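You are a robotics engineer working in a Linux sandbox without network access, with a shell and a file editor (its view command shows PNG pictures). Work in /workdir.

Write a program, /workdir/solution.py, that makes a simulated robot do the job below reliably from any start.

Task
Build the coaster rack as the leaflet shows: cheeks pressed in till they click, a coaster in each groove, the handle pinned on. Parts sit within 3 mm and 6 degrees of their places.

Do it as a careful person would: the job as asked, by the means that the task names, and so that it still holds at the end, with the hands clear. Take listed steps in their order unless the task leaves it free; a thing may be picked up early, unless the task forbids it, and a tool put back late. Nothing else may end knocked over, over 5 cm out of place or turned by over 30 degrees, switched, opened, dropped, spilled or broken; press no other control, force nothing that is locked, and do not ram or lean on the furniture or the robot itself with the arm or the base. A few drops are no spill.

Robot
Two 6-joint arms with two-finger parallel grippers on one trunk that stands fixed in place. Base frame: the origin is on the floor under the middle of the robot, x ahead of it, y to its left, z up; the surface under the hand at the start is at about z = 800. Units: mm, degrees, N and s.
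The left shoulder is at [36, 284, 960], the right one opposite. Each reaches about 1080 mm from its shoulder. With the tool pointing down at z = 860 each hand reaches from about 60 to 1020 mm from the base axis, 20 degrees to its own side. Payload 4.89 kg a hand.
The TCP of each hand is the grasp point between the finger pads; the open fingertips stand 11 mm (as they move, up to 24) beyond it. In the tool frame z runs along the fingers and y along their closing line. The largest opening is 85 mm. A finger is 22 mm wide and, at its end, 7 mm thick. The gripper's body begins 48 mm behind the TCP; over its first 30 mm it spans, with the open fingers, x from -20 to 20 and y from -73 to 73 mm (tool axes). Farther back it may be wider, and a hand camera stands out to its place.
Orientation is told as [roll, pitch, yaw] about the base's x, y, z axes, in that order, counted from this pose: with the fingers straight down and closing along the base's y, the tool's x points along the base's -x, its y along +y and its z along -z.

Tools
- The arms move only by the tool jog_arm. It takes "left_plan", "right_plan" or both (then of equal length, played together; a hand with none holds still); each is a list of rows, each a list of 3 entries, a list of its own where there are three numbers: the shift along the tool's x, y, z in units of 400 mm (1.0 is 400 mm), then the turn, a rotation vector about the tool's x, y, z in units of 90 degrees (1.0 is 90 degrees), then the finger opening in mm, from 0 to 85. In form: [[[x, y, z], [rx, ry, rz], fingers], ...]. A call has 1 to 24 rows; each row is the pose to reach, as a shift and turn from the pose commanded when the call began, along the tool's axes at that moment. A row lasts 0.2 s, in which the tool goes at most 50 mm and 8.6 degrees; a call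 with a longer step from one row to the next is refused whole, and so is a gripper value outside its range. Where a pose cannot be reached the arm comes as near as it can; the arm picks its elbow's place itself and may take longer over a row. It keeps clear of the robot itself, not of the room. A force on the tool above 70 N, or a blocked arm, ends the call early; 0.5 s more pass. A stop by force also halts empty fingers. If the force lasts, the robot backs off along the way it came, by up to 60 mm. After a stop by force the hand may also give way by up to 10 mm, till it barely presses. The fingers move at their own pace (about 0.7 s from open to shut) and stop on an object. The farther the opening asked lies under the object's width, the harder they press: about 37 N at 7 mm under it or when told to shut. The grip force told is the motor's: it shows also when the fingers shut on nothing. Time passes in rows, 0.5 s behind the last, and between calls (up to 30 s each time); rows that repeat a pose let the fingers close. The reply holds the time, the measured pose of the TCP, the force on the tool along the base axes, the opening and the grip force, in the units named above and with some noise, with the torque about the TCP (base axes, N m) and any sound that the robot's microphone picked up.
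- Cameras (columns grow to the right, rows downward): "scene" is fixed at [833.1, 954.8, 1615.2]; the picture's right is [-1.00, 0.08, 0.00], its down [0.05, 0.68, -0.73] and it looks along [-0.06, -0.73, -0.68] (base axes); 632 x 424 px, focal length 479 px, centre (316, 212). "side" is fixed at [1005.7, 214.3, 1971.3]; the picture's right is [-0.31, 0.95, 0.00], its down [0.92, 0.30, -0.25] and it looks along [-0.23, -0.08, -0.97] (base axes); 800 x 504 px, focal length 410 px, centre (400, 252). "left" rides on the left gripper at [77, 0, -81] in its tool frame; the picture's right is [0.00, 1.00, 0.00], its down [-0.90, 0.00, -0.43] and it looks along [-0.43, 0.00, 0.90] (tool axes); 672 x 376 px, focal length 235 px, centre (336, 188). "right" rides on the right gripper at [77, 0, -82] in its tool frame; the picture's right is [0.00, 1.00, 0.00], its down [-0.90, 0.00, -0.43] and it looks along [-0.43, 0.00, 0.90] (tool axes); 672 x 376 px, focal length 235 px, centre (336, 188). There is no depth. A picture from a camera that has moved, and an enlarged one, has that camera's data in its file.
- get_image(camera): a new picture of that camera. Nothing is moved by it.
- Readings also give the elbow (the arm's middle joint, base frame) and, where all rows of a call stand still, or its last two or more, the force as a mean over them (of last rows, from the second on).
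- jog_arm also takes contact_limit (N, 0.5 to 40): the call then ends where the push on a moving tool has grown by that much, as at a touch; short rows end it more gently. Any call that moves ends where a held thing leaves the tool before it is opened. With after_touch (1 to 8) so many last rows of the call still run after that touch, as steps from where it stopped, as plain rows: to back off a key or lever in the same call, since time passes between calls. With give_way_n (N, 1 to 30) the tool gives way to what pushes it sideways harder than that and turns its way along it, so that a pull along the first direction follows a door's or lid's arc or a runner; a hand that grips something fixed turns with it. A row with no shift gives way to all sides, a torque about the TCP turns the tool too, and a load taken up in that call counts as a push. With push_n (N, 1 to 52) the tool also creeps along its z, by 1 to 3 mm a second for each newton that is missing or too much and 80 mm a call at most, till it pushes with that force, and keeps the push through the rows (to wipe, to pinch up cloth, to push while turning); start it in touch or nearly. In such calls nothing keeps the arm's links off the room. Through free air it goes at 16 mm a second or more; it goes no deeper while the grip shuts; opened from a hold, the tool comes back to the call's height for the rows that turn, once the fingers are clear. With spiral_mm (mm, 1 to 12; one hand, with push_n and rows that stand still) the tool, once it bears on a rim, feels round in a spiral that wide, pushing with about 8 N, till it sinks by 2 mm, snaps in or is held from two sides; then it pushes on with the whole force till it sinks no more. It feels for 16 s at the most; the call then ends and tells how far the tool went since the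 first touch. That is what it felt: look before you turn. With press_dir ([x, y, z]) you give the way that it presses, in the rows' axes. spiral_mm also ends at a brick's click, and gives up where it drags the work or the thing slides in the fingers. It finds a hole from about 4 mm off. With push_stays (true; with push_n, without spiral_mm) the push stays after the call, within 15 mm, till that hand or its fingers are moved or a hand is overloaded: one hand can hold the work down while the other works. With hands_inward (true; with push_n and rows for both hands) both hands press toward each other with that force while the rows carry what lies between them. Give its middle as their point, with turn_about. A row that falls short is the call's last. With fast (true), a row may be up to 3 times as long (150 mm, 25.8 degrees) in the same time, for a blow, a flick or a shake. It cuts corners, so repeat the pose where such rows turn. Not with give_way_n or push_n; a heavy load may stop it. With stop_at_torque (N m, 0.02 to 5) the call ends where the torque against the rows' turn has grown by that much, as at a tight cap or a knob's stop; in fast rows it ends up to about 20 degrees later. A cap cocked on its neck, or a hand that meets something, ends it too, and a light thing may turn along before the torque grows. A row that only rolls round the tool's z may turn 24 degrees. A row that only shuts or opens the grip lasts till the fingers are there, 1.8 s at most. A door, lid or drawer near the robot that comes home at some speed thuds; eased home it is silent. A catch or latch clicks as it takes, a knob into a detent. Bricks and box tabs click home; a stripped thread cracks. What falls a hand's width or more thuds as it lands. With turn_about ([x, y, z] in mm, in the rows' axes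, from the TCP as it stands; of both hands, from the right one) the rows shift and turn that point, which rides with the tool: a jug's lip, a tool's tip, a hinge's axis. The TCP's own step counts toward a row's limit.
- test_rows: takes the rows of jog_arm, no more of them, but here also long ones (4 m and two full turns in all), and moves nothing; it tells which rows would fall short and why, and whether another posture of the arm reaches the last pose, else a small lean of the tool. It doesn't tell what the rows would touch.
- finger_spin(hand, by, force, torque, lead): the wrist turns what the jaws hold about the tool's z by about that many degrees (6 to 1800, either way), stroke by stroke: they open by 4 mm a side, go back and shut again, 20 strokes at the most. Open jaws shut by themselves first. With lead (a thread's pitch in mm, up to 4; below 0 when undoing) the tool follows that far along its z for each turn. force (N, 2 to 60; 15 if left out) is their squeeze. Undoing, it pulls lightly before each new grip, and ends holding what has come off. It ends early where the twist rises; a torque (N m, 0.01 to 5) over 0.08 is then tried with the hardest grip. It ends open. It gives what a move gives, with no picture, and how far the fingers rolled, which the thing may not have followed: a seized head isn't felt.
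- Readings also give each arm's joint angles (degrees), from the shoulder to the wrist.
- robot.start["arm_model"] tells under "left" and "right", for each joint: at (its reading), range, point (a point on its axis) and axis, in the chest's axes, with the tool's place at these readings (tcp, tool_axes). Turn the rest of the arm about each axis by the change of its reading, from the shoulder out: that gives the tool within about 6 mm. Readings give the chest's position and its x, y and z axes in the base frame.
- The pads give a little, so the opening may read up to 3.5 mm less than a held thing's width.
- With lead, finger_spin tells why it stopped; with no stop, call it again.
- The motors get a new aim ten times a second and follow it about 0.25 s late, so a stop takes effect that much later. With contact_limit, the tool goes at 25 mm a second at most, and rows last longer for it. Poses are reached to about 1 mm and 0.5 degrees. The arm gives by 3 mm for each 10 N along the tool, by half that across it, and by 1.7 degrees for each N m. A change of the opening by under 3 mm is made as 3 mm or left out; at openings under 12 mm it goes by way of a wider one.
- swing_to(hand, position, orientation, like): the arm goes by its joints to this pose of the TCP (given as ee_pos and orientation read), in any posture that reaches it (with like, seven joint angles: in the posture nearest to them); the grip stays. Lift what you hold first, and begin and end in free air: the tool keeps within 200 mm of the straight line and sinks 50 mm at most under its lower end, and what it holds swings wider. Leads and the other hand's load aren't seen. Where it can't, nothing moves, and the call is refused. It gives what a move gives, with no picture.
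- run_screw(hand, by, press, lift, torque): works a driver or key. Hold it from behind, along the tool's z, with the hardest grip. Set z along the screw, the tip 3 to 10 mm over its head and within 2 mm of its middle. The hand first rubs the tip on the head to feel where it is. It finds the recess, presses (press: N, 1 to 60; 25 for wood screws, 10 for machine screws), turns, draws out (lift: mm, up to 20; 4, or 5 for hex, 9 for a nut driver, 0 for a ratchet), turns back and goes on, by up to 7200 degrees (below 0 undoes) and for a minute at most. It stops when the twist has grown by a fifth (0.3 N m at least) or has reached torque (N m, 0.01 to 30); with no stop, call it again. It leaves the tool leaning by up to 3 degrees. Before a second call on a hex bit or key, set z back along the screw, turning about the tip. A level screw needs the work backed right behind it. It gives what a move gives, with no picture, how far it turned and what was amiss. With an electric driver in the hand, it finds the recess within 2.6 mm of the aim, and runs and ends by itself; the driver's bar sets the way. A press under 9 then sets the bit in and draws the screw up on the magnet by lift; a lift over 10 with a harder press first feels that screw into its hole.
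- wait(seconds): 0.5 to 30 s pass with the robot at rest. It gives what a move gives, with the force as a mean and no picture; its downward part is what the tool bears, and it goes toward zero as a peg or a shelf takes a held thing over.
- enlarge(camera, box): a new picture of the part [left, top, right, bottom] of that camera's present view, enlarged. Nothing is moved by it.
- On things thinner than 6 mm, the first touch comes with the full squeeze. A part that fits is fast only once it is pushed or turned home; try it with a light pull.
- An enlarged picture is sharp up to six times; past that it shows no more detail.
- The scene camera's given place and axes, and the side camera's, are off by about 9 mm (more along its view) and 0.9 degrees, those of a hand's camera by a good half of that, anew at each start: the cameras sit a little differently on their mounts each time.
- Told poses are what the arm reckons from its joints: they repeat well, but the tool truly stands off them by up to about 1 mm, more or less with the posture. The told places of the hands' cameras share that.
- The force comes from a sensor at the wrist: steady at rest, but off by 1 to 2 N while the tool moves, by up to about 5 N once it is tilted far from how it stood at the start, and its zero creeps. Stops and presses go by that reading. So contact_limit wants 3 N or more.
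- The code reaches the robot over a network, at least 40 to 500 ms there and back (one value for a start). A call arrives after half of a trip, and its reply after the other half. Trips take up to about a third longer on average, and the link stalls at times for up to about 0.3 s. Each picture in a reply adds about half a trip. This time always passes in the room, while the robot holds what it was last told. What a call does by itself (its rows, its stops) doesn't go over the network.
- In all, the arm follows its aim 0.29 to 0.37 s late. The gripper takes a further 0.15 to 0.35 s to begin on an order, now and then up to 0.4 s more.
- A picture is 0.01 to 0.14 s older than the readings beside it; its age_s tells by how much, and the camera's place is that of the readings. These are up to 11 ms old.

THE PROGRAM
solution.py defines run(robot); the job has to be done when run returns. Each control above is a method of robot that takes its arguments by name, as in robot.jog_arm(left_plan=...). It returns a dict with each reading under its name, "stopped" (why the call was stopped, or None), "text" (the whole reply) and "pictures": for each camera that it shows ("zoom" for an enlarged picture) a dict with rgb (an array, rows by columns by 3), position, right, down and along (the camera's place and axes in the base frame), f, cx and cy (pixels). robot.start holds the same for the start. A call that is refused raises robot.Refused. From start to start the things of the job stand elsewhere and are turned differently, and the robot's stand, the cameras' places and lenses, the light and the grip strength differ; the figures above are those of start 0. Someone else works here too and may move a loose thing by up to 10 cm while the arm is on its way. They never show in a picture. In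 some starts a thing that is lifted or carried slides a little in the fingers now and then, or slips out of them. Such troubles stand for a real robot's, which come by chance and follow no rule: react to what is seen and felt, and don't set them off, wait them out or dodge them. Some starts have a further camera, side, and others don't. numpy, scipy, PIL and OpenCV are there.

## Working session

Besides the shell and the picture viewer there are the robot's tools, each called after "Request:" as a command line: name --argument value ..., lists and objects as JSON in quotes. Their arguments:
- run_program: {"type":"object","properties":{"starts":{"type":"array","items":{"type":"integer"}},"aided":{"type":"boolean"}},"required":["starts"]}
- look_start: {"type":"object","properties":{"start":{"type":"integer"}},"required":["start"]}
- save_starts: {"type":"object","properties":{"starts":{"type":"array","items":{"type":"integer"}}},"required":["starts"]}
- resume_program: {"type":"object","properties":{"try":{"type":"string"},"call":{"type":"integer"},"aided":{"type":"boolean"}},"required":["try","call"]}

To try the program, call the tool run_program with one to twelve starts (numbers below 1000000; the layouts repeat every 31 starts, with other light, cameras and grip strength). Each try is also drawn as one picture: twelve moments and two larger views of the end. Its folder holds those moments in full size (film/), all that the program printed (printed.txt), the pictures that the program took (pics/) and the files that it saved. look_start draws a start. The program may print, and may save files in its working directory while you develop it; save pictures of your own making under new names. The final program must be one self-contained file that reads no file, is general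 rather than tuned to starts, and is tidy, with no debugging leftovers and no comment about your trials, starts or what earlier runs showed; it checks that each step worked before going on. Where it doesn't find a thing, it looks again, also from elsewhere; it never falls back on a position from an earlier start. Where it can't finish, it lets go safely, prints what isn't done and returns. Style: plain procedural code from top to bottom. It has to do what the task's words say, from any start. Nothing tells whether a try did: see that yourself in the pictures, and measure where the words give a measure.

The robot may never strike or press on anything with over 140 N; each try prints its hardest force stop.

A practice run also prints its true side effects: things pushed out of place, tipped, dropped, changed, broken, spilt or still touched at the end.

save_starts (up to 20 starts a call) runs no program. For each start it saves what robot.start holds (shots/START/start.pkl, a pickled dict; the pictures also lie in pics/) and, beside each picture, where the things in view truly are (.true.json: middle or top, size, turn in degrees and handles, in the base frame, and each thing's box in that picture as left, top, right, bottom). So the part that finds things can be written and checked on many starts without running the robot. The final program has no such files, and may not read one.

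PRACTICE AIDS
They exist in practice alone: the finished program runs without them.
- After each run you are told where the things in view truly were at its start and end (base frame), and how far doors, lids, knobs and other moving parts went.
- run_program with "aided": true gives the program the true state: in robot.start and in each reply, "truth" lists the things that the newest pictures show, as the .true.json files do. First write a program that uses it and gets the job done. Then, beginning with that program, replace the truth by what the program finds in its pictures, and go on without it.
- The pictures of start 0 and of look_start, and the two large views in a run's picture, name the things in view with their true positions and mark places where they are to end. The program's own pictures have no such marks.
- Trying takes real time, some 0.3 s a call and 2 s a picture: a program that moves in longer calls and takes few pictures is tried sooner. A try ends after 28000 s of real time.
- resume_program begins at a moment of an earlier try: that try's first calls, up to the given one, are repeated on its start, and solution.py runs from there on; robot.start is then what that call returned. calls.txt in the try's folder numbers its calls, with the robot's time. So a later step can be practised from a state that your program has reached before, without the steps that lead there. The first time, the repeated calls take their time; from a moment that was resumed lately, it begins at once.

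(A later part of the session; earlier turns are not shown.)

Request:
run_program --starts '[3,9,21,24,25,26,27,28,29,30,4,6]' --aided true

```text
start 3: the program ran to its end; ended at 516 s after 293 calls; force stops 0; side effects: none; picture: runs/024_start3/film.png
truly, at the start (base frame, mm): oiled coaster middle [395.0, 694.0, 859.0], turned -90.0 degrees; oiled coaster middle [395.0, 658.0, 859.0], turned -90.0 degrees; oiled coaster middle [395.0, 622.0, 859.0], turned -90.0 degrees; oiled coaster middle [395.0, 586.0, 859.0], turned -90.0 degrees; tusk pin middle [478.0, 228.0, 815.0], turned -166.0 degrees; tusk pin middle [501.0, 144.0, 807.0], turned 80.0 degrees; rack handle middle [506.0, 628.0, 812.0], turned -84.0 degrees; rack cheek middle [395.0, 269.0, 884.0], turned -90.0 degrees; rack cheek middle [395.0, 221.0, 884.0], turned -90.0 degrees; rack foot middle [367.0, 425.0, 819.0], turned -90.0 degrees; rack kit board middle [395.0, 425.0, 811.0], turned -90.0 degrees; pine blank middle [622.0, 547.0, 834.0], turned -88.0 degrees; pine blank middle [621.0, 547.0, 822.0], turned -88.0 degrees; cork scrap middle [657.0, -88.0, 879.0], turned -90.0 degrees; pine blank middle [622.0, 547.0, 810.0], turned -90.0 degrees; clamp pad middle [577.0, 166.0, 830.0], slid to -0.0 (shut 0.0, open 30.0)
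truly, at the end (base frame, mm): oiled coaster middle [367.0, 440.0, 864.0], turned -90.0 degrees; oiled coaster middle [367.0, 410.0, 864.0], turned -90.0 degrees; oiled coaster middle [367.0, 471.0, 864.0], turned -90.0 degrees; oiled coaster middle [367.0, 381.0, 864.0], turned -90.0 degrees; tusk pin middle [478.0, 228.0, 815.0], turned -166.0 degrees; tusk pin middle [501.0, 144.0, 807.0], turned 80.0 degrees; rack handle middle [506.0, 628.0, 812.0], turned -84.0 degrees; rack cheek middle [367.0, 504.0, 890.0], turned -90.0 degrees; rack cheek middle [367.0, 346.0, 890.0], turned -90.0 degrees; pine blank middle [619.0, 662.0, 834.0], turned -89.0 degrees; pine blank middle [621.0, 664.0, 822.0], turned -91.0 degrees; rack foot middle [367.0, 425.0, 819.0], turned -90.0 degrees; rack kit board middle [395.0, 425.0, 811.0], turned -90.0 degrees; pine blank middle [620.0, 662.0, 810.0], turned -88.0 degrees; coaster rack leaflet middle [396.0, 985.0, 933.0], turned -92.0 degrees; blue parts box middle [620.0, 605.0, 822.0], turned -90.0 degrees
truly, parts that move: clamp pad slides from 0 (shut) to 30 (open) mm: -0 at the start, -0 to -0 on the way, -0 at the end; press platen slides from 0 (shut) to 70 (open) mm: -0 at the start, -0 to -0 on the way, -0 at the end; fittings drawer slides from 0 (shut) to 340 (open) mm: 0 at the start, 0 to 0 on the way, 0 at the end; transfer pusher slides from 0 (shut) to 122 (open) mm: -0 at the start, -0 to -0 on the way, -0 at the end
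Stopped: a handle lies where the fingers cannot get at it. Not fitted: handle, pin, pin

start 9: the program ran to its end; ended at 753 s after 384 calls; force stops 0; side effects: none; picture: runs/024_start9/film.png
truly, at the start (base frame, mm): oiled coaster middle [947.0, 176.0, 859.0], turned -135.0 degrees; oiled coaster middle [921.0, 151.0, 859.0], turned -135.0 degrees; oiled coaster middle [896.0, 125.0, 859.0], turned -135.0 degrees; oiled coaster middle [870.0, 100.0, 859.0], turned -135.0 degrees; tusk pin middle [629.0, 7.0, 807.0], turned -125.0 degrees; tusk pin middle [527.0, -287.0, 807.0], turned 114.0 degrees; rack handle middle [802.0, -59.0, 822.0], turned -135.0 degrees; rack cheek middle [646.0, -124.0, 884.0], turned -135.0 degrees; rack cheek middle [612.0, -158.0, 884.0], turned -135.0 degrees; rack foot middle [737.0, 6.0, 819.0], turned -135.0 degrees; clamp pad middle [702.0, -326.0, 830.0], slid to -0.0 (shut 0.0, open 30.0); rack kit board middle [757.0, -14.0, 811.0], turned -135.0 degrees; clear acrylic offcut middle [453.0, -458.0, 755.0], turned -153.0 degrees; short grey plastic strip middle [496.0, -522.0, 808.0], turned -135.0 degrees; cork scrap middle [580.0, -562.0, 879.0], turned -135.0 degrees; grey plastic plate middle [521.0, -549.0, 807.0], turned -135.0 degrees
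truly, at the end (base frame, mm): oiled coaster middle [747.0, 16.0, 864.0], turned -135.0 degrees; oiled coaster middle [726.0, -5.0, 864.0], turned -135.0 degrees; oiled coaster middle [768.0, 38.0, 864.0], turned -135.0 degrees; oiled coaster middle [705.0, -27.0, 864.0], turned -135.0 degrees; tusk pin middle [676.0, -55.0, 945.0], turned -135.0 degrees; tusk pin middle [796.0, 65.0, 945.0], turned 45.0 degrees; rack handle middle [737.0, 4.0, 935.0], turned -135.0 degrees; rack cheek middle [793.0, 61.0, 890.0], turned -135.0 degrees; rack cheek middle [681.0, -51.0, 890.0], turned -136.0 degrees; rack foot middle [737.0, 5.0, 819.0], turned -135.0 degrees; rack kit board middle [757.0, -14.0, 811.0], turned -135.0 degrees; pine blank middle [1004.0, -88.0, 834.0], turned -133.0 degrees; pine blank middle [1003.0, -87.0, 822.0], turned -133.0 degrees; pine blank middle [1003.0, -88.0, 810.0], turned -135.0 degrees; blue parts box middle [1043.0, -46.0, 822.0], turned -135.0 degrees; pine blank middle [1082.0, -4.0, 834.0], turned -134.0 degrees
truly, parts that move: clamp pad slides from 0 (shut) to 30 (open) mm: -0 at the start, -0 to -0 on the way, -0 at the end; press platen slides from 0 (shut) to 70 (open) mm: -0 at the start, -0 to -0 on the way, -0 at the end; fittings drawer slides from 0 (shut) to 340 (open) mm: 0 at the start, 0 to 0 on the way, 0 at the end; transfer pusher slides from 0 (shut) to 122 (open) mm: -0 at the start, -0 to -0 on the way, -0 at the end; packing drawer slides from 0 (shut) to 340 (open) mm: 0 at the start, 0 to 0 on the way, 0 at the end

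start 21: the program ran to its end; ended at 751 s after 369 calls; force stops 0; side effects: none; picture: runs/024_start21/film.png
truly, at the start (base frame, mm): oiled coaster middle [445.0, 794.0, 859.0], turned -90.0 degrees; oiled coaster middle [445.0, 758.0, 859.0], turned -90.0 degrees; oiled coaster middle [445.0, 722.0, 859.0], turned -90.0 degrees; oiled coaster middle [445.0, 686.0, 859.0], turned -90.0 degrees; tusk pin middle [334.0, 378.0, 811.0], turned 39.0 degrees; tusk pin middle [456.0, 174.0, 807.0], turned -27.0 degrees; rack handle middle [510.0, 322.0, 817.0], turned -89.0 degrees; rack cheek middle [445.0, 369.0, 884.0], turned -90.0 degrees; rack cheek middle [445.0, 321.0, 884.0], turned -90.0 degrees; rack foot middle [417.0, 525.0, 819.0], turned -90.0 degrees; rack kit board middle [445.0, 525.0, 811.0], turned -90.0 degrees; short grey plastic strip middle [620.0, -18.0, 808.0], turned -90.0 degrees; cork scrap middle [708.0, 12.0, 879.0], turned -90.0 degrees; clear acrylic offcut middle [544.0, -4.0, 755.0], turned -108.0 degrees; pine blank middle [672.0, 647.0, 834.0], turned -88.0 degrees; long grey plastic bar middle [620.0, -81.0, 809.0], turned -90.0 degrees
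truly, at the end (base frame, mm): oiled coaster middle [417.0, 540.0, 864.0], turned -90.0 degrees; oiled coaster middle [417.0, 511.0, 864.0], turned -90.0 degrees; oiled coaster middle [417.0, 570.0, 864.0], turned -90.0 degrees; oiled coaster middle [417.0, 480.0, 864.0], turned -90.0 degrees; tusk pin middle [333.0, 378.0, 811.0], turned 40.0 degrees; tusk pin middle [456.0, 174.0, 807.0], turned -27.0 degrees; rack handle middle [417.0, 526.0, 935.0], turned -90.0 degrees; rack cheek middle [417.0, 604.0, 890.0], turned -90.0 degrees; rack cheek middle [417.0, 446.0, 890.0], turned -90.0 degrees; rack foot middle [417.0, 525.0, 819.0], turned -90.0 degrees; rack kit board middle [445.0, 525.0, 811.0], turned -90.0 degrees; fittings drawer middle [457.0, 443.0, 675.0], slid to 0.0 (shut 0.0, open 340.0); clamp pad middle [627.0, 266.0, 830.0], slid to -0.0 (shut 0.0, open 30.0); press platen middle [751.0, 357.0, 946.0], slid to -0.0 (shut 0.0, open 70.0); pine blank middle [672.0, 647.0, 834.0], turned -88.0 degrees; pine blank middle [671.0, 647.0, 822.0], turned -88.0 degrees
truly, parts that move: press platen slides from 0 (shut) to 70 (open) mm: -0 at the start, -0 to -0 on the way, -0 at the end; clamp pad slides from 0 (shut) to 30 (open) mm: -0 at the start, -0 to -0 on the way, -0 at the end; fittings drawer slides from 0 (shut) to 340 (open) mm: 0 at the start, 0 to 0 on the way, 0 at the end; transfer pusher slides from 0 (shut) to 122 (open) mm: -0 at the start, -0 to -0 on the way, -0 at the end
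Stopped: a pin lies where the fingers cannot get at it. Not fitted: pin, pin

start 24: the program ran to its end; ended at 807 s after 367 calls; force stops 0; side effects: none; picture: runs/024_start24/film.png
truly, at the start (base frame, mm): oiled coaster middle [445.0, 794.0, 859.0], turned -90.0 degrees; oiled coaster middle [445.0, 758.0, 859.0], turned -90.0 degrees; oiled coaster middle [445.0, 722.0, 859.0], turned -90.0 degrees; oiled coaster middle [445.0, 686.0, 859.0], turned -90.0 degrees; tusk pin middle [329.0, 432.0, 807.0], turned 91.0 degrees; tusk pin middle [561.0, 237.0, 807.0], turned -123.0 degrees; rack handle middle [557.0, 387.0, 812.0], turned -97.0 degrees; rack cheek middle [445.0, 369.0, 884.0], turned -90.0 degrees; rack cheek middle [445.0, 321.0, 884.0], turned -90.0 degrees; coaster rack leaflet middle [441.0, 1054.0, 933.0], turned -92.0 degrees; short grey plastic strip middle [620.0, -18.0, 808.0], turned -90.0 degrees; cork scrap middle [708.0, 12.0, 879.0], turned -90.0 degrees; clear acrylic offcut middle [544.0, -4.0, 755.0], turned -108.0 degrees; long grey plastic bar middle [620.0, -81.0, 809.0], turned -90.0 degrees; cork scrap middle [728.0, 11.0, 879.0], turned -90.0 degrees; grey plastic plate middle [656.0, -20.0, 807.0], turned -90.0 degrees
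truly, at the end (base frame, mm): oiled coaster middle [417.0, 541.0, 864.0], turned -90.0 degrees; oiled coaster middle [417.0, 510.0, 864.0], turned -90.0 degrees; oiled coaster middle [417.0, 571.0, 864.0], turned -90.0 degrees; oiled coaster middle [416.0, 481.0, 864.0], turned -90.0 degrees; tusk pin middle [416.0, 611.0, 945.0], turned 90.0 degrees; tusk pin middle [417.0, 441.0, 945.0], turned -90.0 degrees; rack handle middle [417.0, 526.0, 935.0], turned -90.0 degrees; rack cheek middle [417.0, 605.0, 890.0], turned -90.0 degrees; rack cheek middle [417.0, 447.0, 890.0], turned -90.0 degrees; rack foot middle [417.0, 526.0, 819.0], turned -90.0 degrees; rack kit board middle [445.0, 525.0, 811.0], turned -90.0 degrees; clamp pad middle [627.0, 266.0, 830.0], slid to -0.0 (shut 0.0, open 30.0); press platen middle [751.0, 357.0, 946.0], slid to -0.0 (shut 0.0, open 70.0); fittings drawer middle [457.0, 443.0, 675.0], slid to 0.0 (shut 0.0, open 340.0); pine blank middle [672.0, 647.0, 834.0], turned -88.0 degrees; pine blank middle [671.0, 647.0, 822.0], turned -88.0 degrees
truly, parts that move: press platen slides from 0 (shut) to 70 (open) mm: -0 at the start, -0 to -0 on the way, -0 at the end; clamp pad slides from 0 (shut) to 30 (open) mm: -0 at the start, -0 to -0 on the way, -0 at the end; fittings drawer slides from 0 (shut) to 340 (open) mm: 0 at the start, 0 to 0 on the way, 0 at the end; transfer pusher slides from 0 (shut) to 122 (open) mm: -0 at the start, -0 to -0 on the way, -0 at the end; packing drawer slides from 0 (shut) to 340 (open) mm: 0 at the start, 0 to 0 on the way, 0 at the end

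start 25: the program ran to its end; ended at 560 s after 329 calls; force stops 0; side effects: none; picture: runs/024_start25/film.png
truly, at the start (base frame, mm): oiled coaster middle [876.0, 176.0, 859.0], turned -135.0 degrees; oiled coaster middle [851.0, 151.0, 859.0], turned -135.0 degrees; oiled coaster middle [825.0, 125.0, 859.0], turned -135.0 degrees; oiled coaster middle [800.0, 100.0, 859.0], turned -135.0 degrees; tusk pin middle [541.0, -8.0, 807.0], turned -131.0 degrees; tusk pin middle [458.0, -281.0, 807.0], turned 136.0 degrees; rack handle middle [788.0, -33.0, 822.0], turned 43.0 degrees; rack cheek middle [576.0, -124.0, 884.0], turned -135.0 degrees; rack cheek middle [542.0, -158.0, 884.0], turned -135.0 degrees; clamp pad middle [631.0, -326.0, 830.0], slid to -0.0 (shut 0.0, open 30.0); rack foot middle [666.0, 6.0, 819.0], turned -135.0 degrees; press platen middle [784.0, -349.0, 946.0], slid to -0.0 (shut 0.0, open 70.0); black suction head middle [607.0, -529.0, 885.0], turned -135.0 degrees; rack kit board middle [686.0, -14.0, 811.0], turned -135.0 degrees; cork scrap middle [509.0, -562.0, 879.0], turned -135.0 degrees; short grey plastic strip middle [426.0, -522.0, 808.0], turned -135.0 degrees
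truly, at the end (base frame, mm): oiled coaster middle [676.0, 16.0, 864.0], turned -135.0 degrees; oiled coaster middle [655.0, -5.0, 864.0], turned -135.0 degrees; oiled coaster middle [697.0, 38.0, 864.0], turned -135.0 degrees; oiled coaster middle [634.0, -27.0, 864.0], turned -135.0 degrees; tusk pin middle [605.0, -55.0, 945.0], turned -135.0 degrees; tusk pin middle [725.0, 65.0, 945.0], turned 45.0 degrees; rack handle middle [665.0, 5.0, 935.0], turned 45.0 degrees; rack cheek middle [721.0, 61.0, 890.0], turned -135.0 degrees; rack cheek middle [610.0, -51.0, 890.0], turned -136.0 degrees; rack foot middle [666.0, 5.0, 819.0], turned -135.0 degrees; rack kit board middle [686.0, -14.0, 811.0], turned -135.0 degrees; pine blank middle [933.0, -88.0, 834.0], turned -133.0 degrees; pine blank middle [932.0, -87.0, 822.0], turned -133.0 degrees; pine blank middle [932.0, -88.0, 810.0], turned -135.0 degrees; blue parts box middle [972.0, -46.0, 822.0], turned -135.0 degrees; pine blank middle [1012.0, -4.0, 834.0], turned -134.0 degrees
truly, parts that move: clamp pad slides from 0 (shut) to 30 (open) mm: -0 at the start, -0 to -0 on the way, -0 at the end; press platen slides from 0 (shut) to 70 (open) mm: -0 at the start, -0 to -0 on the way, -0 at the end; fittings drawer slides from 0 (shut) to 340 (open) mm: 0 at the start, 0 to 0 on the way, 0 at the end; transfer pusher slides from 0 (shut) to 122 (open) mm: -0 at the start, -0 to -0 on the way, -0 at the end; packing drawer slides from 0 (shut) to 340 (open) mm: 0 at the start, 0 to 0 on the way, 0 at the end

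start 26: the program ran to its end; ended at 615 s after 369 calls; force stops 0; side effects: none; picture: runs/024_start26/film.png
truly, at the start (base frame, mm): oiled coaster middle [911.0, 212.0, 859.0], turned -135.0 degrees; oiled coaster middle [886.0, 186.0, 859.0], turned -135.0 degrees; oiled coaster middle [861.0, 161.0, 859.0], turned -135.0 degrees; oiled coaster middle [835.0, 135.0, 859.0], turned -135.0 degrees; tusk pin middle [643.0, -169.0, 816.0], turned 29.0 degrees; tusk pin middle [484.0, -209.0, 807.0], turned 15.0 degrees; rack handle middle [767.0, -24.0, 822.0], turned -135.0 degrees; rack cheek middle [611.0, -89.0, 884.0], turned -135.0 degrees; rack cheek middle [577.0, -123.0, 884.0], turned -135.0 degrees; rack foot middle [701.0, 41.0, 819.0], turned -135.0 degrees; rack kit board middle [721.0, 21.0, 811.0], turned -135.0 degrees; clamp pad middle [667.0, -291.0, 830.0], slid to -0.0 (shut 0.0, open 30.0); press platen middle [819.0, -314.0, 946.0], slid to -0.0 (shut 0.0, open 70.0)
truly, at the end (base frame, mm): oiled coaster middle [712.0, 52.0, 864.0], turned -135.0 degrees; oiled coaster middle [691.0, 31.0, 864.0], turned -135.0 degrees; oiled coaster middle [733.0, 74.0, 864.0], turned -135.0 degrees; oiled coaster middle [671.0, 9.0, 864.0], turned -135.0 degrees; tusk pin middle [762.0, 102.0, 945.0], turned 45.0 degrees; tusk pin middle [643.0, -19.0, 945.0], turned -135.0 degrees; rack handle middle [702.0, 42.0, 935.0], turned -135.0 degrees; rack cheek middle [758.0, 97.0, 890.0], turned -135.0 degrees; rack cheek middle [646.0, -14.0, 890.0], turned -135.0 degrees; rack foot middle [702.0, 41.0, 819.0], turned -135.0 degrees; rack kit board middle [721.0, 21.0, 811.0], turned -135.0 degrees; clamp pad middle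 [667.0, -291.0, 830.0], slid to -0.0 (shut 0.0, open 30.0); press platen middle [819.0, -314.0, 946.0], slid to -0.0 (shut 0.0, open 70.0); fittings drawer middle [671.0, -45.0, 675.0], slid to 0.0 (shut 0.0, open 340.0); pine blank middle [968.0, -52.0, 834.0], turned -133.0 degrees; pine blank middle [968.0, -52.0, 822.0], turned -133.0 degrees
truly, parts that move: clamp pad slides from 0 (shut) to 30 (open) mm: -0 at the start, -0 to -0 on the way, -0 at the end; press platen slides from 0 (shut) to 70 (open) mm: -0 at the start, -0 to -0 on the way, -0 at the end; fittings drawer slides from 0 (shut) to 340 (open) mm: 0 at the start, 0 to 0 on the way, 0 at the end; transfer pusher slides from 0 (shut) to 122 (open) mm: -0 at the start, -0 to -0 on the way, -0 at the end; packing drawer slides from 0 (shut) to 340 (open) mm: 0 at the start, 0 to 0 on the way, 0 at the end

start 27: the program ran to its end; ended at 625 s after 350 calls; force stops 0; side effects: none; picture: runs/024_start27/film.png
truly, at the start (base frame, mm): oiled coaster middle [911.0, 212.0, 859.0], turned -135.0 degrees; oiled coaster middle [886.0, 186.0, 859.0], turned -135.0 degrees; oiled coaster middle [861.0, 161.0, 859.0], turned -135.0 degrees; oiled coaster middle [835.0, 135.0, 859.0], turned -135.0 degrees; tusk pin middle [621.0, -208.0, 814.0], turned 123.0 degrees; tusk pin middle [523.0, -277.0, 807.0], turned -169.0 degrees; rack handle middle [780.0, -1.0, 822.0], turned 36.0 degrees; rack cheek middle [611.0, -89.0, 884.0], turned -135.0 degrees; rack cheek middle [577.0, -123.0, 884.0], turned -135.0 degrees; rack foot middle [701.0, 41.0, 819.0], turned -135.0 degrees; rack kit board middle [721.0, 21.0, 811.0], turned -135.0 degrees; clamp pad middle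 [667.0, -291.0, 830.0], slid to -0.0 (shut 0.0, open 30.0); press platen middle [819.0, -314.0, 946.0], slid to -0.0 (shut 0.0, open 70.0)
truly, at the end (base frame, mm): oiled coaster middle [711.0, 52.0, 864.0], turned -135.0 degrees; oiled coaster middle [691.0, 30.0, 864.0], turned -135.0 degrees; oiled coaster middle [733.0, 72.0, 864.0], turned -135.0 degrees; oiled coaster middle [669.0, 9.0, 864.0], turned -135.0 degrees; tusk pin middle [761.0, 100.0, 945.0], turned 45.0 degrees; tusk pin middle [641.0, -19.0, 945.0], turned -135.0 degrees; rack handle middle [701.0, 41.0, 935.0], turned 45.0 degrees; rack cheek middle [757.0, 97.0, 890.0], turned -135.0 degrees; rack cheek middle [645.0, -15.0, 890.0], turned -135.0 degrees; rack foot middle [701.0, 41.0, 819.0], turned -135.0 degrees; rack kit board middle [721.0, 21.0, 811.0], turned -135.0 degrees; pine blank middle [968.0, -52.0, 834.0], turned -133.0 degrees; pine blank middle [968.0, -52.0, 822.0], turned -133.0 degrees; pine blank middle [968.0, -53.0, 810.0], turned -135.0 degrees; blue parts box middle [1008.0, -10.0, 822.0], turned -135.0 degrees; pine blank middle [1047.0, 31.0, 834.0], turned -134.0 degrees
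truly, parts that move: clamp pad slides from 0 (shut) to 30 (open) mm: -0 at the start, -0 to -0 on the way, -0 at the end; press platen slides from 0 (shut) to 70 (open) mm: -0 at the start, -0 to -0 on the way, -0 at the end; fittings drawer slides from 0 (shut) to 340 (open) mm: 0 at the start, 0 to 0 on the way, 0 at the end; transfer pusher slides from 0 (shut) to 122 (open) mm: -0 at the start, -0 to -0 on the way, -0 at the end; packing drawer slides from 0 (shut) to 340 (open) mm: 0 at the start, 0 to 0 on the way, 0 at the end

start 28: the program ran to its end; ended at 556 s after 326 calls; force stops 0; side effects: none; picture: runs/024_start28/film.png
truly, at the start (base frame, mm): oiled coaster middle [911.0, 141.0, 859.0], turned -135.0 degrees; oiled coaster middle [886.0, 115.0, 859.0], turned -135.0 degrees; oiled coaster middle [861.0, 90.0, 859.0], turned -135.0 degrees; oiled coaster middle [835.0, 65.0, 859.0], turned -135.0 degrees; tusk pin middle [547.0, -200.0, 816.0], turned -44.0 degrees; tusk pin middle [516.0, -309.0, 807.0], turned -53.0 degrees; rack handle middle [761.0, -127.0, 822.0], turned 42.0 degrees; rack cheek middle [611.0, -160.0, 884.0], turned -135.0 degrees; rack cheek middle [577.0, -194.0, 884.0], turned -135.0 degrees; clamp pad middle [667.0, -361.0, 830.0], slid to -0.0 (shut 0.0, open 30.0); rack foot middle [701.0, -30.0, 819.0], turned -135.0 degrees; rack kit board middle [721.0, -49.0, 811.0], turned -135.0 degrees; clear acrylic offcut middle [417.0, -493.0, 755.0], turned -153.0 degrees; short grey plastic strip middle [461.0, -557.0, 808.0], turned -135.0 degrees; black suction head middle [642.0, -564.0, 885.0], turned -135.0 degrees; grey plastic plate middle [486.0, -584.0, 807.0], turned -135.0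 degrees
truly, at the end (base frame, mm): oiled coaster middle [711.0, -19.0, 864.0], turned -135.0 degrees; oiled coaster middle [690.0, -40.0, 864.0], turned -135.0 degrees; oiled coaster middle [732.0, 3.0, 864.0], turned -135.0 degrees; oiled coaster middle [668.0, -61.0, 864.0], turned -135.0 degrees; tusk pin middle [546.0, -200.0, 816.0], turned -44.0 degrees; tusk pin middle [516.0, -309.0, 807.0], turned -53.0 degrees; rack handle middle [701.0, -30.0, 935.0], turned 45.0 degrees; rack cheek middle [757.0, 26.0, 890.0], turned -135.0 degrees; rack cheek middle [645.0, -86.0, 890.0], turned -135.0 degrees; clamp pad middle [667.0, -361.0, 830.0], slid to -0.0 (shut 0.0, open 30.0); rack foot middle [701.0, -30.0, 819.0], turned -135.0 degrees; rack kit board middle [721.0, -49.0, 811.0], turned -135.0 degrees; press platen middle [819.0, -385.0, 946.0], slid to -0.0 (shut 0.0, open 70.0); grooved pine coaster middle [746.0, -483.0, 864.0], turned -135.0 degrees; fittings drawer middle [671.0, -115.0, 675.0], slid to 0.0 (shut 0.0, open 340.0); black suction head middle [642.0, -564.0, 885.0], turned -135.0 degrees
truly, parts that move: clamp pad slides from 0 (shut) to 30 (open) mm: -0 at the start, -0 to -0 on the way, -0 at the end; press platen slides from 0 (shut) to 70 (open) mm: -0 at the start, -0 to -0 on the way, -0 at the end; fittings drawer slides from 0 (shut) to 340 (open) mm: 0 at the start, 0 to 0 on the way, 0 at the end
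Stopped: a pin lies where the fingers cannot get at it. Not fitted: pin, pin

start 29: the program ran to its end; ended at 620 s after 346 calls; force stops 0; side effects: none; picture: runs/024_start29/film.png
truly, at the start (base frame, mm): oiled coaster middle [841.0, 141.0, 859.0], turned -135.0 degrees; oiled coaster middle [815.0, 115.0, 859.0], turned -135.0 degrees; oiled coaster middle [790.0, 90.0, 859.0], turned -135.0 degrees; oiled coaster middle [764.0, 64.0, 859.0], turned -135.0 degrees; tusk pin middle [497.0, -60.0, 812.0], turned -32.0 degrees; tusk pin middle [454.0, -295.0, 811.0], turned -115.0 degrees; rack handle middle [653.0, -201.0, 813.0], turned 31.0 degrees; rack cheek middle [540.0, -160.0, 884.0], turned -135.0 degrees; rack cheek middle [506.0, -194.0, 884.0], turned -135.0 degrees; clamp pad middle [596.0, -361.0, 830.0], slid to -0.0 (shut 0.0, open 30.0); rack foot middle [631.0, -30.0, 819.0], turned -135.0 degrees; rack kit board middle [651.0, -49.0, 811.0], turned -135.0 degrees; press platen middle [748.0, -385.0, 946.0], slid to -0.0 (shut 0.0, open 70.0); grooved pine coaster middle [675.0, -484.0, 864.0], turned -135.0 degrees; black suction head middle [571.0, -564.0, 885.0], turned -135.0 degrees
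truly, at the end (base frame, mm): oiled coaster middle [640.0, -18.0, 864.0], turned -135.0 degrees; oiled coaster middle [620.0, -41.0, 864.0], turned -135.0 degrees; oiled coaster middle [662.0, 1.0, 864.0], turned -135.0 degrees; oiled coaster middle [599.0, -62.0, 864.0], turned -135.0 degrees; tusk pin middle [690.0, 29.0, 945.0], turned 45.0 degrees; tusk pin middle [571.0, -91.0, 945.0], turned -135.0 degrees; rack handle middle [631.0, -31.0, 935.0], turned 45.0 degrees; rack cheek middle [686.0, 25.0, 890.0], turned -135.0 degrees; rack cheek middle [575.0, -86.0, 890.0], turned -135.0 degrees; rack foot middle [631.0, -30.0, 819.0], turned -135.0 degrees; rack kit board middle [651.0, -50.0, 811.0], turned -135.0 degrees; pine blank middle [898.0, -123.0, 834.0], turned -133.0 degrees; pine blank middle [897.0, -123.0, 822.0], turned -133.0 degrees; pine blank middle [897.0, -124.0, 810.0], turned -135.0 degrees; blue parts box middle [937.0, -81.0, 822.0], turned -135.0 degrees; pine blank middle [976.0, -40.0, 834.0], turned -134.0 degrees
truly, parts that move: clamp pad slides from 0 (shut) to 30 (open) mm: -0 at the start, -0 to -0 on the way, -0 at the end; press platen slides from 0 (shut) to 70 (open) mm: -0 at the start, -0 to -0 on the way, -0 at the end; fittings drawer slides from 0 (shut) to 340 (open) mm: 0 at the start, 0 to 0 on the way, 0 at the end; transfer pusher slides from 0 (shut) to 122 (open) mm: -0 at the start, -0 to -0 on the way, -0 at the end; packing drawer slides from 0 (shut) to 340 (open) mm: 0 at the start, 0 to 0 on the way, 0 at the end

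start 30: the program ran to its end; ended at 660 s after 362 calls; force stops 0; side effects: none; picture: runs/024_start30/film.png
truly, at the start (base frame, mm): oiled coaster middle [445.0, 744.0, 859.0], turned -90.0 degrees; oiled coaster middle [445.0, 708.0, 859.0], turned -90.0 degrees; oiled coaster middle [445.0, 672.0, 859.0], turned -90.0 degrees; oiled coaster middle [445.0, 636.0, 859.0], turned -90.0 degrees; tusk pin middle [425.0, 199.0, 816.0], turned -116.0 degrees; tusk pin middle [451.0, 123.0, 807.0], turned -51.0 degrees; rack handle middle [547.0, 514.0, 815.0], turned -90.0 degrees; rack cheek middle [445.0, 319.0, 884.0], turned -90.0 degrees; rack cheek middle [445.0, 271.0, 884.0], turned -90.0 degrees; rack foot middle [417.0, 475.0, 819.0], turned -90.0 degrees; rack kit board middle [445.0, 475.0, 811.0], turned -90.0 degrees; pine blank middle [672.0, 597.0, 834.0], turned -88.0 degrees; pine blank middle [671.0, 597.0, 822.0], turned -88.0 degrees; pine blank middle [672.0, 597.0, 810.0], turned -90.0 degrees; cork scrap middle [707.0, -38.0, 879.0], turned -90.0 degrees; cork scrap middle [727.0, -39.0, 879.0], turned -90.0 degrees
truly, at the end (base frame, mm): oiled coaster middle [416.0, 489.0, 864.0], turned -90.0 degrees; oiled coaster middle [417.0, 459.0, 864.0], turned -90.0 degrees; oiled coaster middle [416.0, 520.0, 864.0], turned -90.0 degrees; oiled coaster middle [417.0, 430.0, 864.0], turned -90.0 degrees; tusk pin middle [417.0, 558.0, 945.0], turned 90.0 degrees; tusk pin middle [416.0, 389.0, 945.0], turned -90.0 degrees; rack handle middle [417.0, 474.0, 935.0], turned -90.0 degrees; rack cheek middle [417.0, 553.0, 890.0], turned -90.0 degrees; rack cheek middle [417.0, 395.0, 890.0], turned -90.0 degrees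; rack foot middle [417.0, 474.0, 819.0], turned -90.0 degrees; rack kit board middle [445.0, 475.0, 811.0], turned -90.0 degrees; pine blank middle [672.0, 597.0, 834.0], turned -88.0 degrees; pine blank middle [671.0, 597.0, 822.0], turned -88.0 degrees; pine blank middle [672.0, 597.0, 810.0], turned -90.0 degrees; blue parts box middle [670.0, 655.0, 822.0], turned -90.0 degrees; pine blank middle [669.0, 712.0, 834.0], turned -89.0 degrees
truly, parts that move: press platen slides from 0 (shut) to 70 (open) mm: -0 at the start, -0 to -0 on the way, -0 at the end; clamp pad slides from 0 (shut) to 30 (open) mm: -0 at the start, -0 to -0 on the way, -0 at the end; fittings drawer slides from 0 (shut) to 340 (open) mm: 0 at the start, 0 to 0 on the way, 0 at the end; transfer pusher slides from 0 (shut) to 122 (open) mm: -0 at the start, -0 to -0 on the way, -0 at the end

start 4: the program ran to its end; ended at 672 s after 342 calls; force stops 0; side effects: none; picture: runs/024_start4/film.png
truly, at the start (base frame, mm): oiled coaster middle [947.0, 247.0, 859.0], turned -135.0 degrees; oiled coaster middle [921.0, 221.0, 859.0], turned -135.0 degrees; oiled coaster middle [896.0, 196.0, 859.0], turned -135.0 degrees; oiled coaster middle [870.0, 170.0, 859.0], turned -135.0 degrees; tusk pin middle [479.0, -44.0, 807.0], turned -107.0 degrees; tusk pin middle [641.0, -208.0, 811.0], turned -11.0 degrees; rack handle middle [812.0, -6.0, 822.0], turned -154.0 degrees; rack cheek middle [646.0, -54.0, 884.0], turned -135.0 degrees; rack cheek middle [612.0, -88.0, 884.0], turned -135.0 degrees; clamp pad middle [702.0, -255.0, 830.0], slid to -0.0 (shut 0.0, open 30.0); rack foot middle [737.0, 76.0, 819.0], turned -135.0 degrees; clear acrylic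 offcut middle [453.0, -387.0, 755.0], turned -153.0 degrees; rack kit board middle [757.0, 57.0, 811.0], turned -135.0 degrees; short grey plastic strip middle [496.0, -451.0, 808.0], turned -135.0 degrees; press platen middle [854.0, -279.0, 946.0], slid to -0.0 (shut 0.0, open 70.0); cork scrap middle [580.0, -491.0, 879.0], turned -135.0 degrees
truly, at the end (base frame, mm): oiled coaster middle [747.0, 86.0, 864.0], turned -134.0 degrees; oiled coaster middle [725.0, 65.0, 864.0], turned -135.0 degrees; oiled coaster middle [769.0, 108.0, 864.0], turned -135.0 degrees; oiled coaster middle [704.0, 44.0, 864.0], turned -135.0 degrees; tusk pin middle [676.0, 16.0, 945.0], turned -135.0 degrees; tusk pin middle [795.0, 136.0, 945.0], turned 45.0 degrees; rack handle middle [736.0, 76.0, 935.0], turned -135.0 degrees; rack cheek middle [792.0, 132.0, 890.0], turned -135.0 degrees; rack cheek middle [680.0, 20.0, 890.0], turned -135.0 degrees; rack foot middle [736.0, 76.0, 819.0], turned -135.0 degrees; rack kit board middle [757.0, 57.0, 811.0], turned -135.0 degrees; pine blank middle [1004.0, -17.0, 834.0], turned -133.0 degrees; pine blank middle [1003.0, -17.0, 822.0], turned -133.0 degrees; pine blank middle [1003.0, -17.0, 810.0], turned -135.0 degrees; blue parts box middle [1043.0, 25.0, 822.0], turned -135.0 degrees; pine blank middle [1082.0, 66.0, 834.0], turned -134.0 degrees
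truly, parts that move: clamp pad slides from 0 (shut) to 30 (open) mm: -0 at the start, -0 to -0 on the way, -0 at the end; press platen slides from 0 (shut) to 70 (open) mm: -0 at the start, -0 to -0 on the way, -0 at the end; fittings drawer slides from 0 (shut) to 340 (open) mm: 0 at the start, 0 to 0 on the way, 0 at the end; transfer pusher slides from 0 (shut) to 122 (open) mm: -0 at the start, -0 to -0 on the way, -0 at the end; packing drawer slides from 0 (shut) to 340 (open) mm: 0 at the start, 0 to 0 on the way, 0 at the end

start 6: the program ran to its end; ended at 700 s after 349 calls; force stops 0; side effects: none; picture: runs/024_start6/film.png
truly, at the start (base frame, mm): oiled coaster middle [911.0, 141.0, 859.0], turned -135.0 degrees; oiled coaster middle [886.0, 115.0, 859.0], turned -135.0 degrees; oiled coaster middle [861.0, 90.0, 859.0], turned -135.0 degrees; oiled coaster middle [835.0, 65.0, 859.0], turned -135.0 degrees; tusk pin middle [644.0, -209.0, 816.0], turned 24.0 degrees; tusk pin middle [514.0, -249.0, 816.0], turned 88.0 degrees; rack handle middle [767.0, -95.0, 822.0], turned -135.0 degrees; rack cheek middle [611.0, -160.0, 884.0], turned -135.0 degrees; rack cheek middle [577.0, -194.0, 884.0], turned -135.0 degrees; rack foot middle [701.0, -30.0, 819.0], turned -135.0 degrees; clamp pad middle [667.0, -361.0, 830.0], slid to -0.0 (shut 0.0, open 30.0); rack kit board middle [721.0, -49.0, 811.0], turned -135.0 degrees; clear acrylic offcut middle [417.0, -493.0, 755.0], turned -153.0 degrees; short grey plastic strip middle [461.0, -557.0, 808.0], turned -135.0 degrees
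truly, at the end (base frame, mm): oiled coaster middle [713.0, -18.0, 864.0], turned -135.0 degrees; oiled coaster middle [691.0, -40.0, 864.0], turned -135.0 degrees; oiled coaster middle [734.0, 3.0, 864.0], turned -134.0 degrees; oiled coaster middle [671.0, -61.0, 864.0], turned -135.0 degrees; tusk pin middle [762.0, 31.0, 945.0], turned 45.0 degrees; tusk pin middle [642.0, -89.0, 945.0], turned -135.0 degrees; rack handle middle [702.0, -29.0, 935.0], turned -135.0 degrees; rack cheek middle [758.0, 27.0, 890.0], turned -135.0 degrees; rack cheek middle [646.0, -85.0, 890.0], turned -135.0 degrees; rack foot middle [702.0, -29.0, 819.0], turned -135.0 degrees; rack kit board middle [721.0, -49.0, 811.0], turned -135.0 degrees; clamp pad middle [667.0, -361.0, 830.0], slid to -0.0 (shut 0.0, open 30.0); press platen middle [819.0, -385.0, 946.0], slid to -0.0 (shut 0.0, open 70.0); fittings drawer middle [671.0, -115.0, 675.0], slid to 0.0 (shut 0.0, open 340.0); pine blank middle [968.0, -123.0, 834.0], turned -133.0 degrees; pine blank middle [968.0, -123.0, 822.0], turned -133.0 degrees
truly, parts that move: clamp pad slides from 0 (shut) to 30 (open) mm: -0 at the start, -0 to -0 on the way, -0 at the end; press platen slides from 0 (shut) to 70 (open) mm: -0 at the start, -0 to -0 on the way, -0 at the end; fittings drawer slides from 0 (shut) to 340 (open) mm: 0 at the start, 0 to 0 on the way, 0 at the end; packing drawer slides from 0 (shut) to 340 (open) mm: 0 at the start, 0 to 0 on the way, 0 at the end
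```

```bash
cd /workdir; ls; wc -l src/*; cat build.sh; cat L S
```

```text
L
S
__pycache__
build.sh
cal.pkl
cal0.npy
cloud.npy
ex1.py
ex10.py
ex11.py
ex2.py
ex3.py
ex4.py
ex5.py
ex6.py
ex7.py
ex8.py
ex9.py
lib0.py
lib1.py
lib2.py
pics
runs
shots
solution.py
src
src_v1
src_v2
start0
t1.py
t10.py
t11.py
t12.py
t13.py
t14.py
t15.py
t16.py
t17.py
t18.py
t2.py
t3.py
t4.py
t5.py
t6.py
t7.py
t8.py
t9.py
tools
view
   56 src/a_base.py
  130 src/b_arm.py
  138 src/c_shapes.py
  160 src/d_see.py
   76 src/e_sweep.py
   70 src/f_kinds.py
  162 src/g_room.py
  155 src/h_look.py
  232 src/i_carry.py
  253 src/j_build.py
   13 src/z_dev.py
 1445 total
#!/bin/sh
cd /workdir
if [ "$1" = final ]; then cat src/[a-y]_*.py | grep -v '#DEV' > solution.py; else cat src/[a-z]_*.py > solution.py; fi
python3 -m py_compile solution.py && wc -l solution.py
#!/bin/sh
# L run start [from-line-count]
grep -v ' stop stopped in row [0-9]* : touch\| lined \| rack \[' runs/$1_start$2/log.txt | tail -n ${3:-1000} | sed 's/array//g; s/  */ /g; s/\[ /[/g; s/\. / /g; s/\.\]/]/g; s/\.,/,/g; s/-0 /0 /g' | cut -c1-${4:-170}
#!/bin/sh
# S run start: only the unusual lines
./L $1 $2 | grep -a 'grip\|slid\|LOST\|MISSED\|SNAG\|spot\|fed\|took\|short \[\|NO TRAV\|hover\|closely\|placed\|pressed' | awk '/ grip /{ if ($0 ~ /\] 0\.[0-6]/) print; next} /hover/{ if ($0 ~ /\] 0\.[0-6]/) print; next} /placed/{ if ($0 ~ /\] 0\.[0-5]/) print; next} /pressed/{ if ($0 !~ /snap/) print; next} /closely/{ if ($NF<0.75) print; next} /fed/{ if ($0 !~ /\(0, 0\) short -?[012]\./) print; next} /took/{f=$5; next} {print} END{print "force",f}' | cut -c1-${W:-125} | head -${N:-14}
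```

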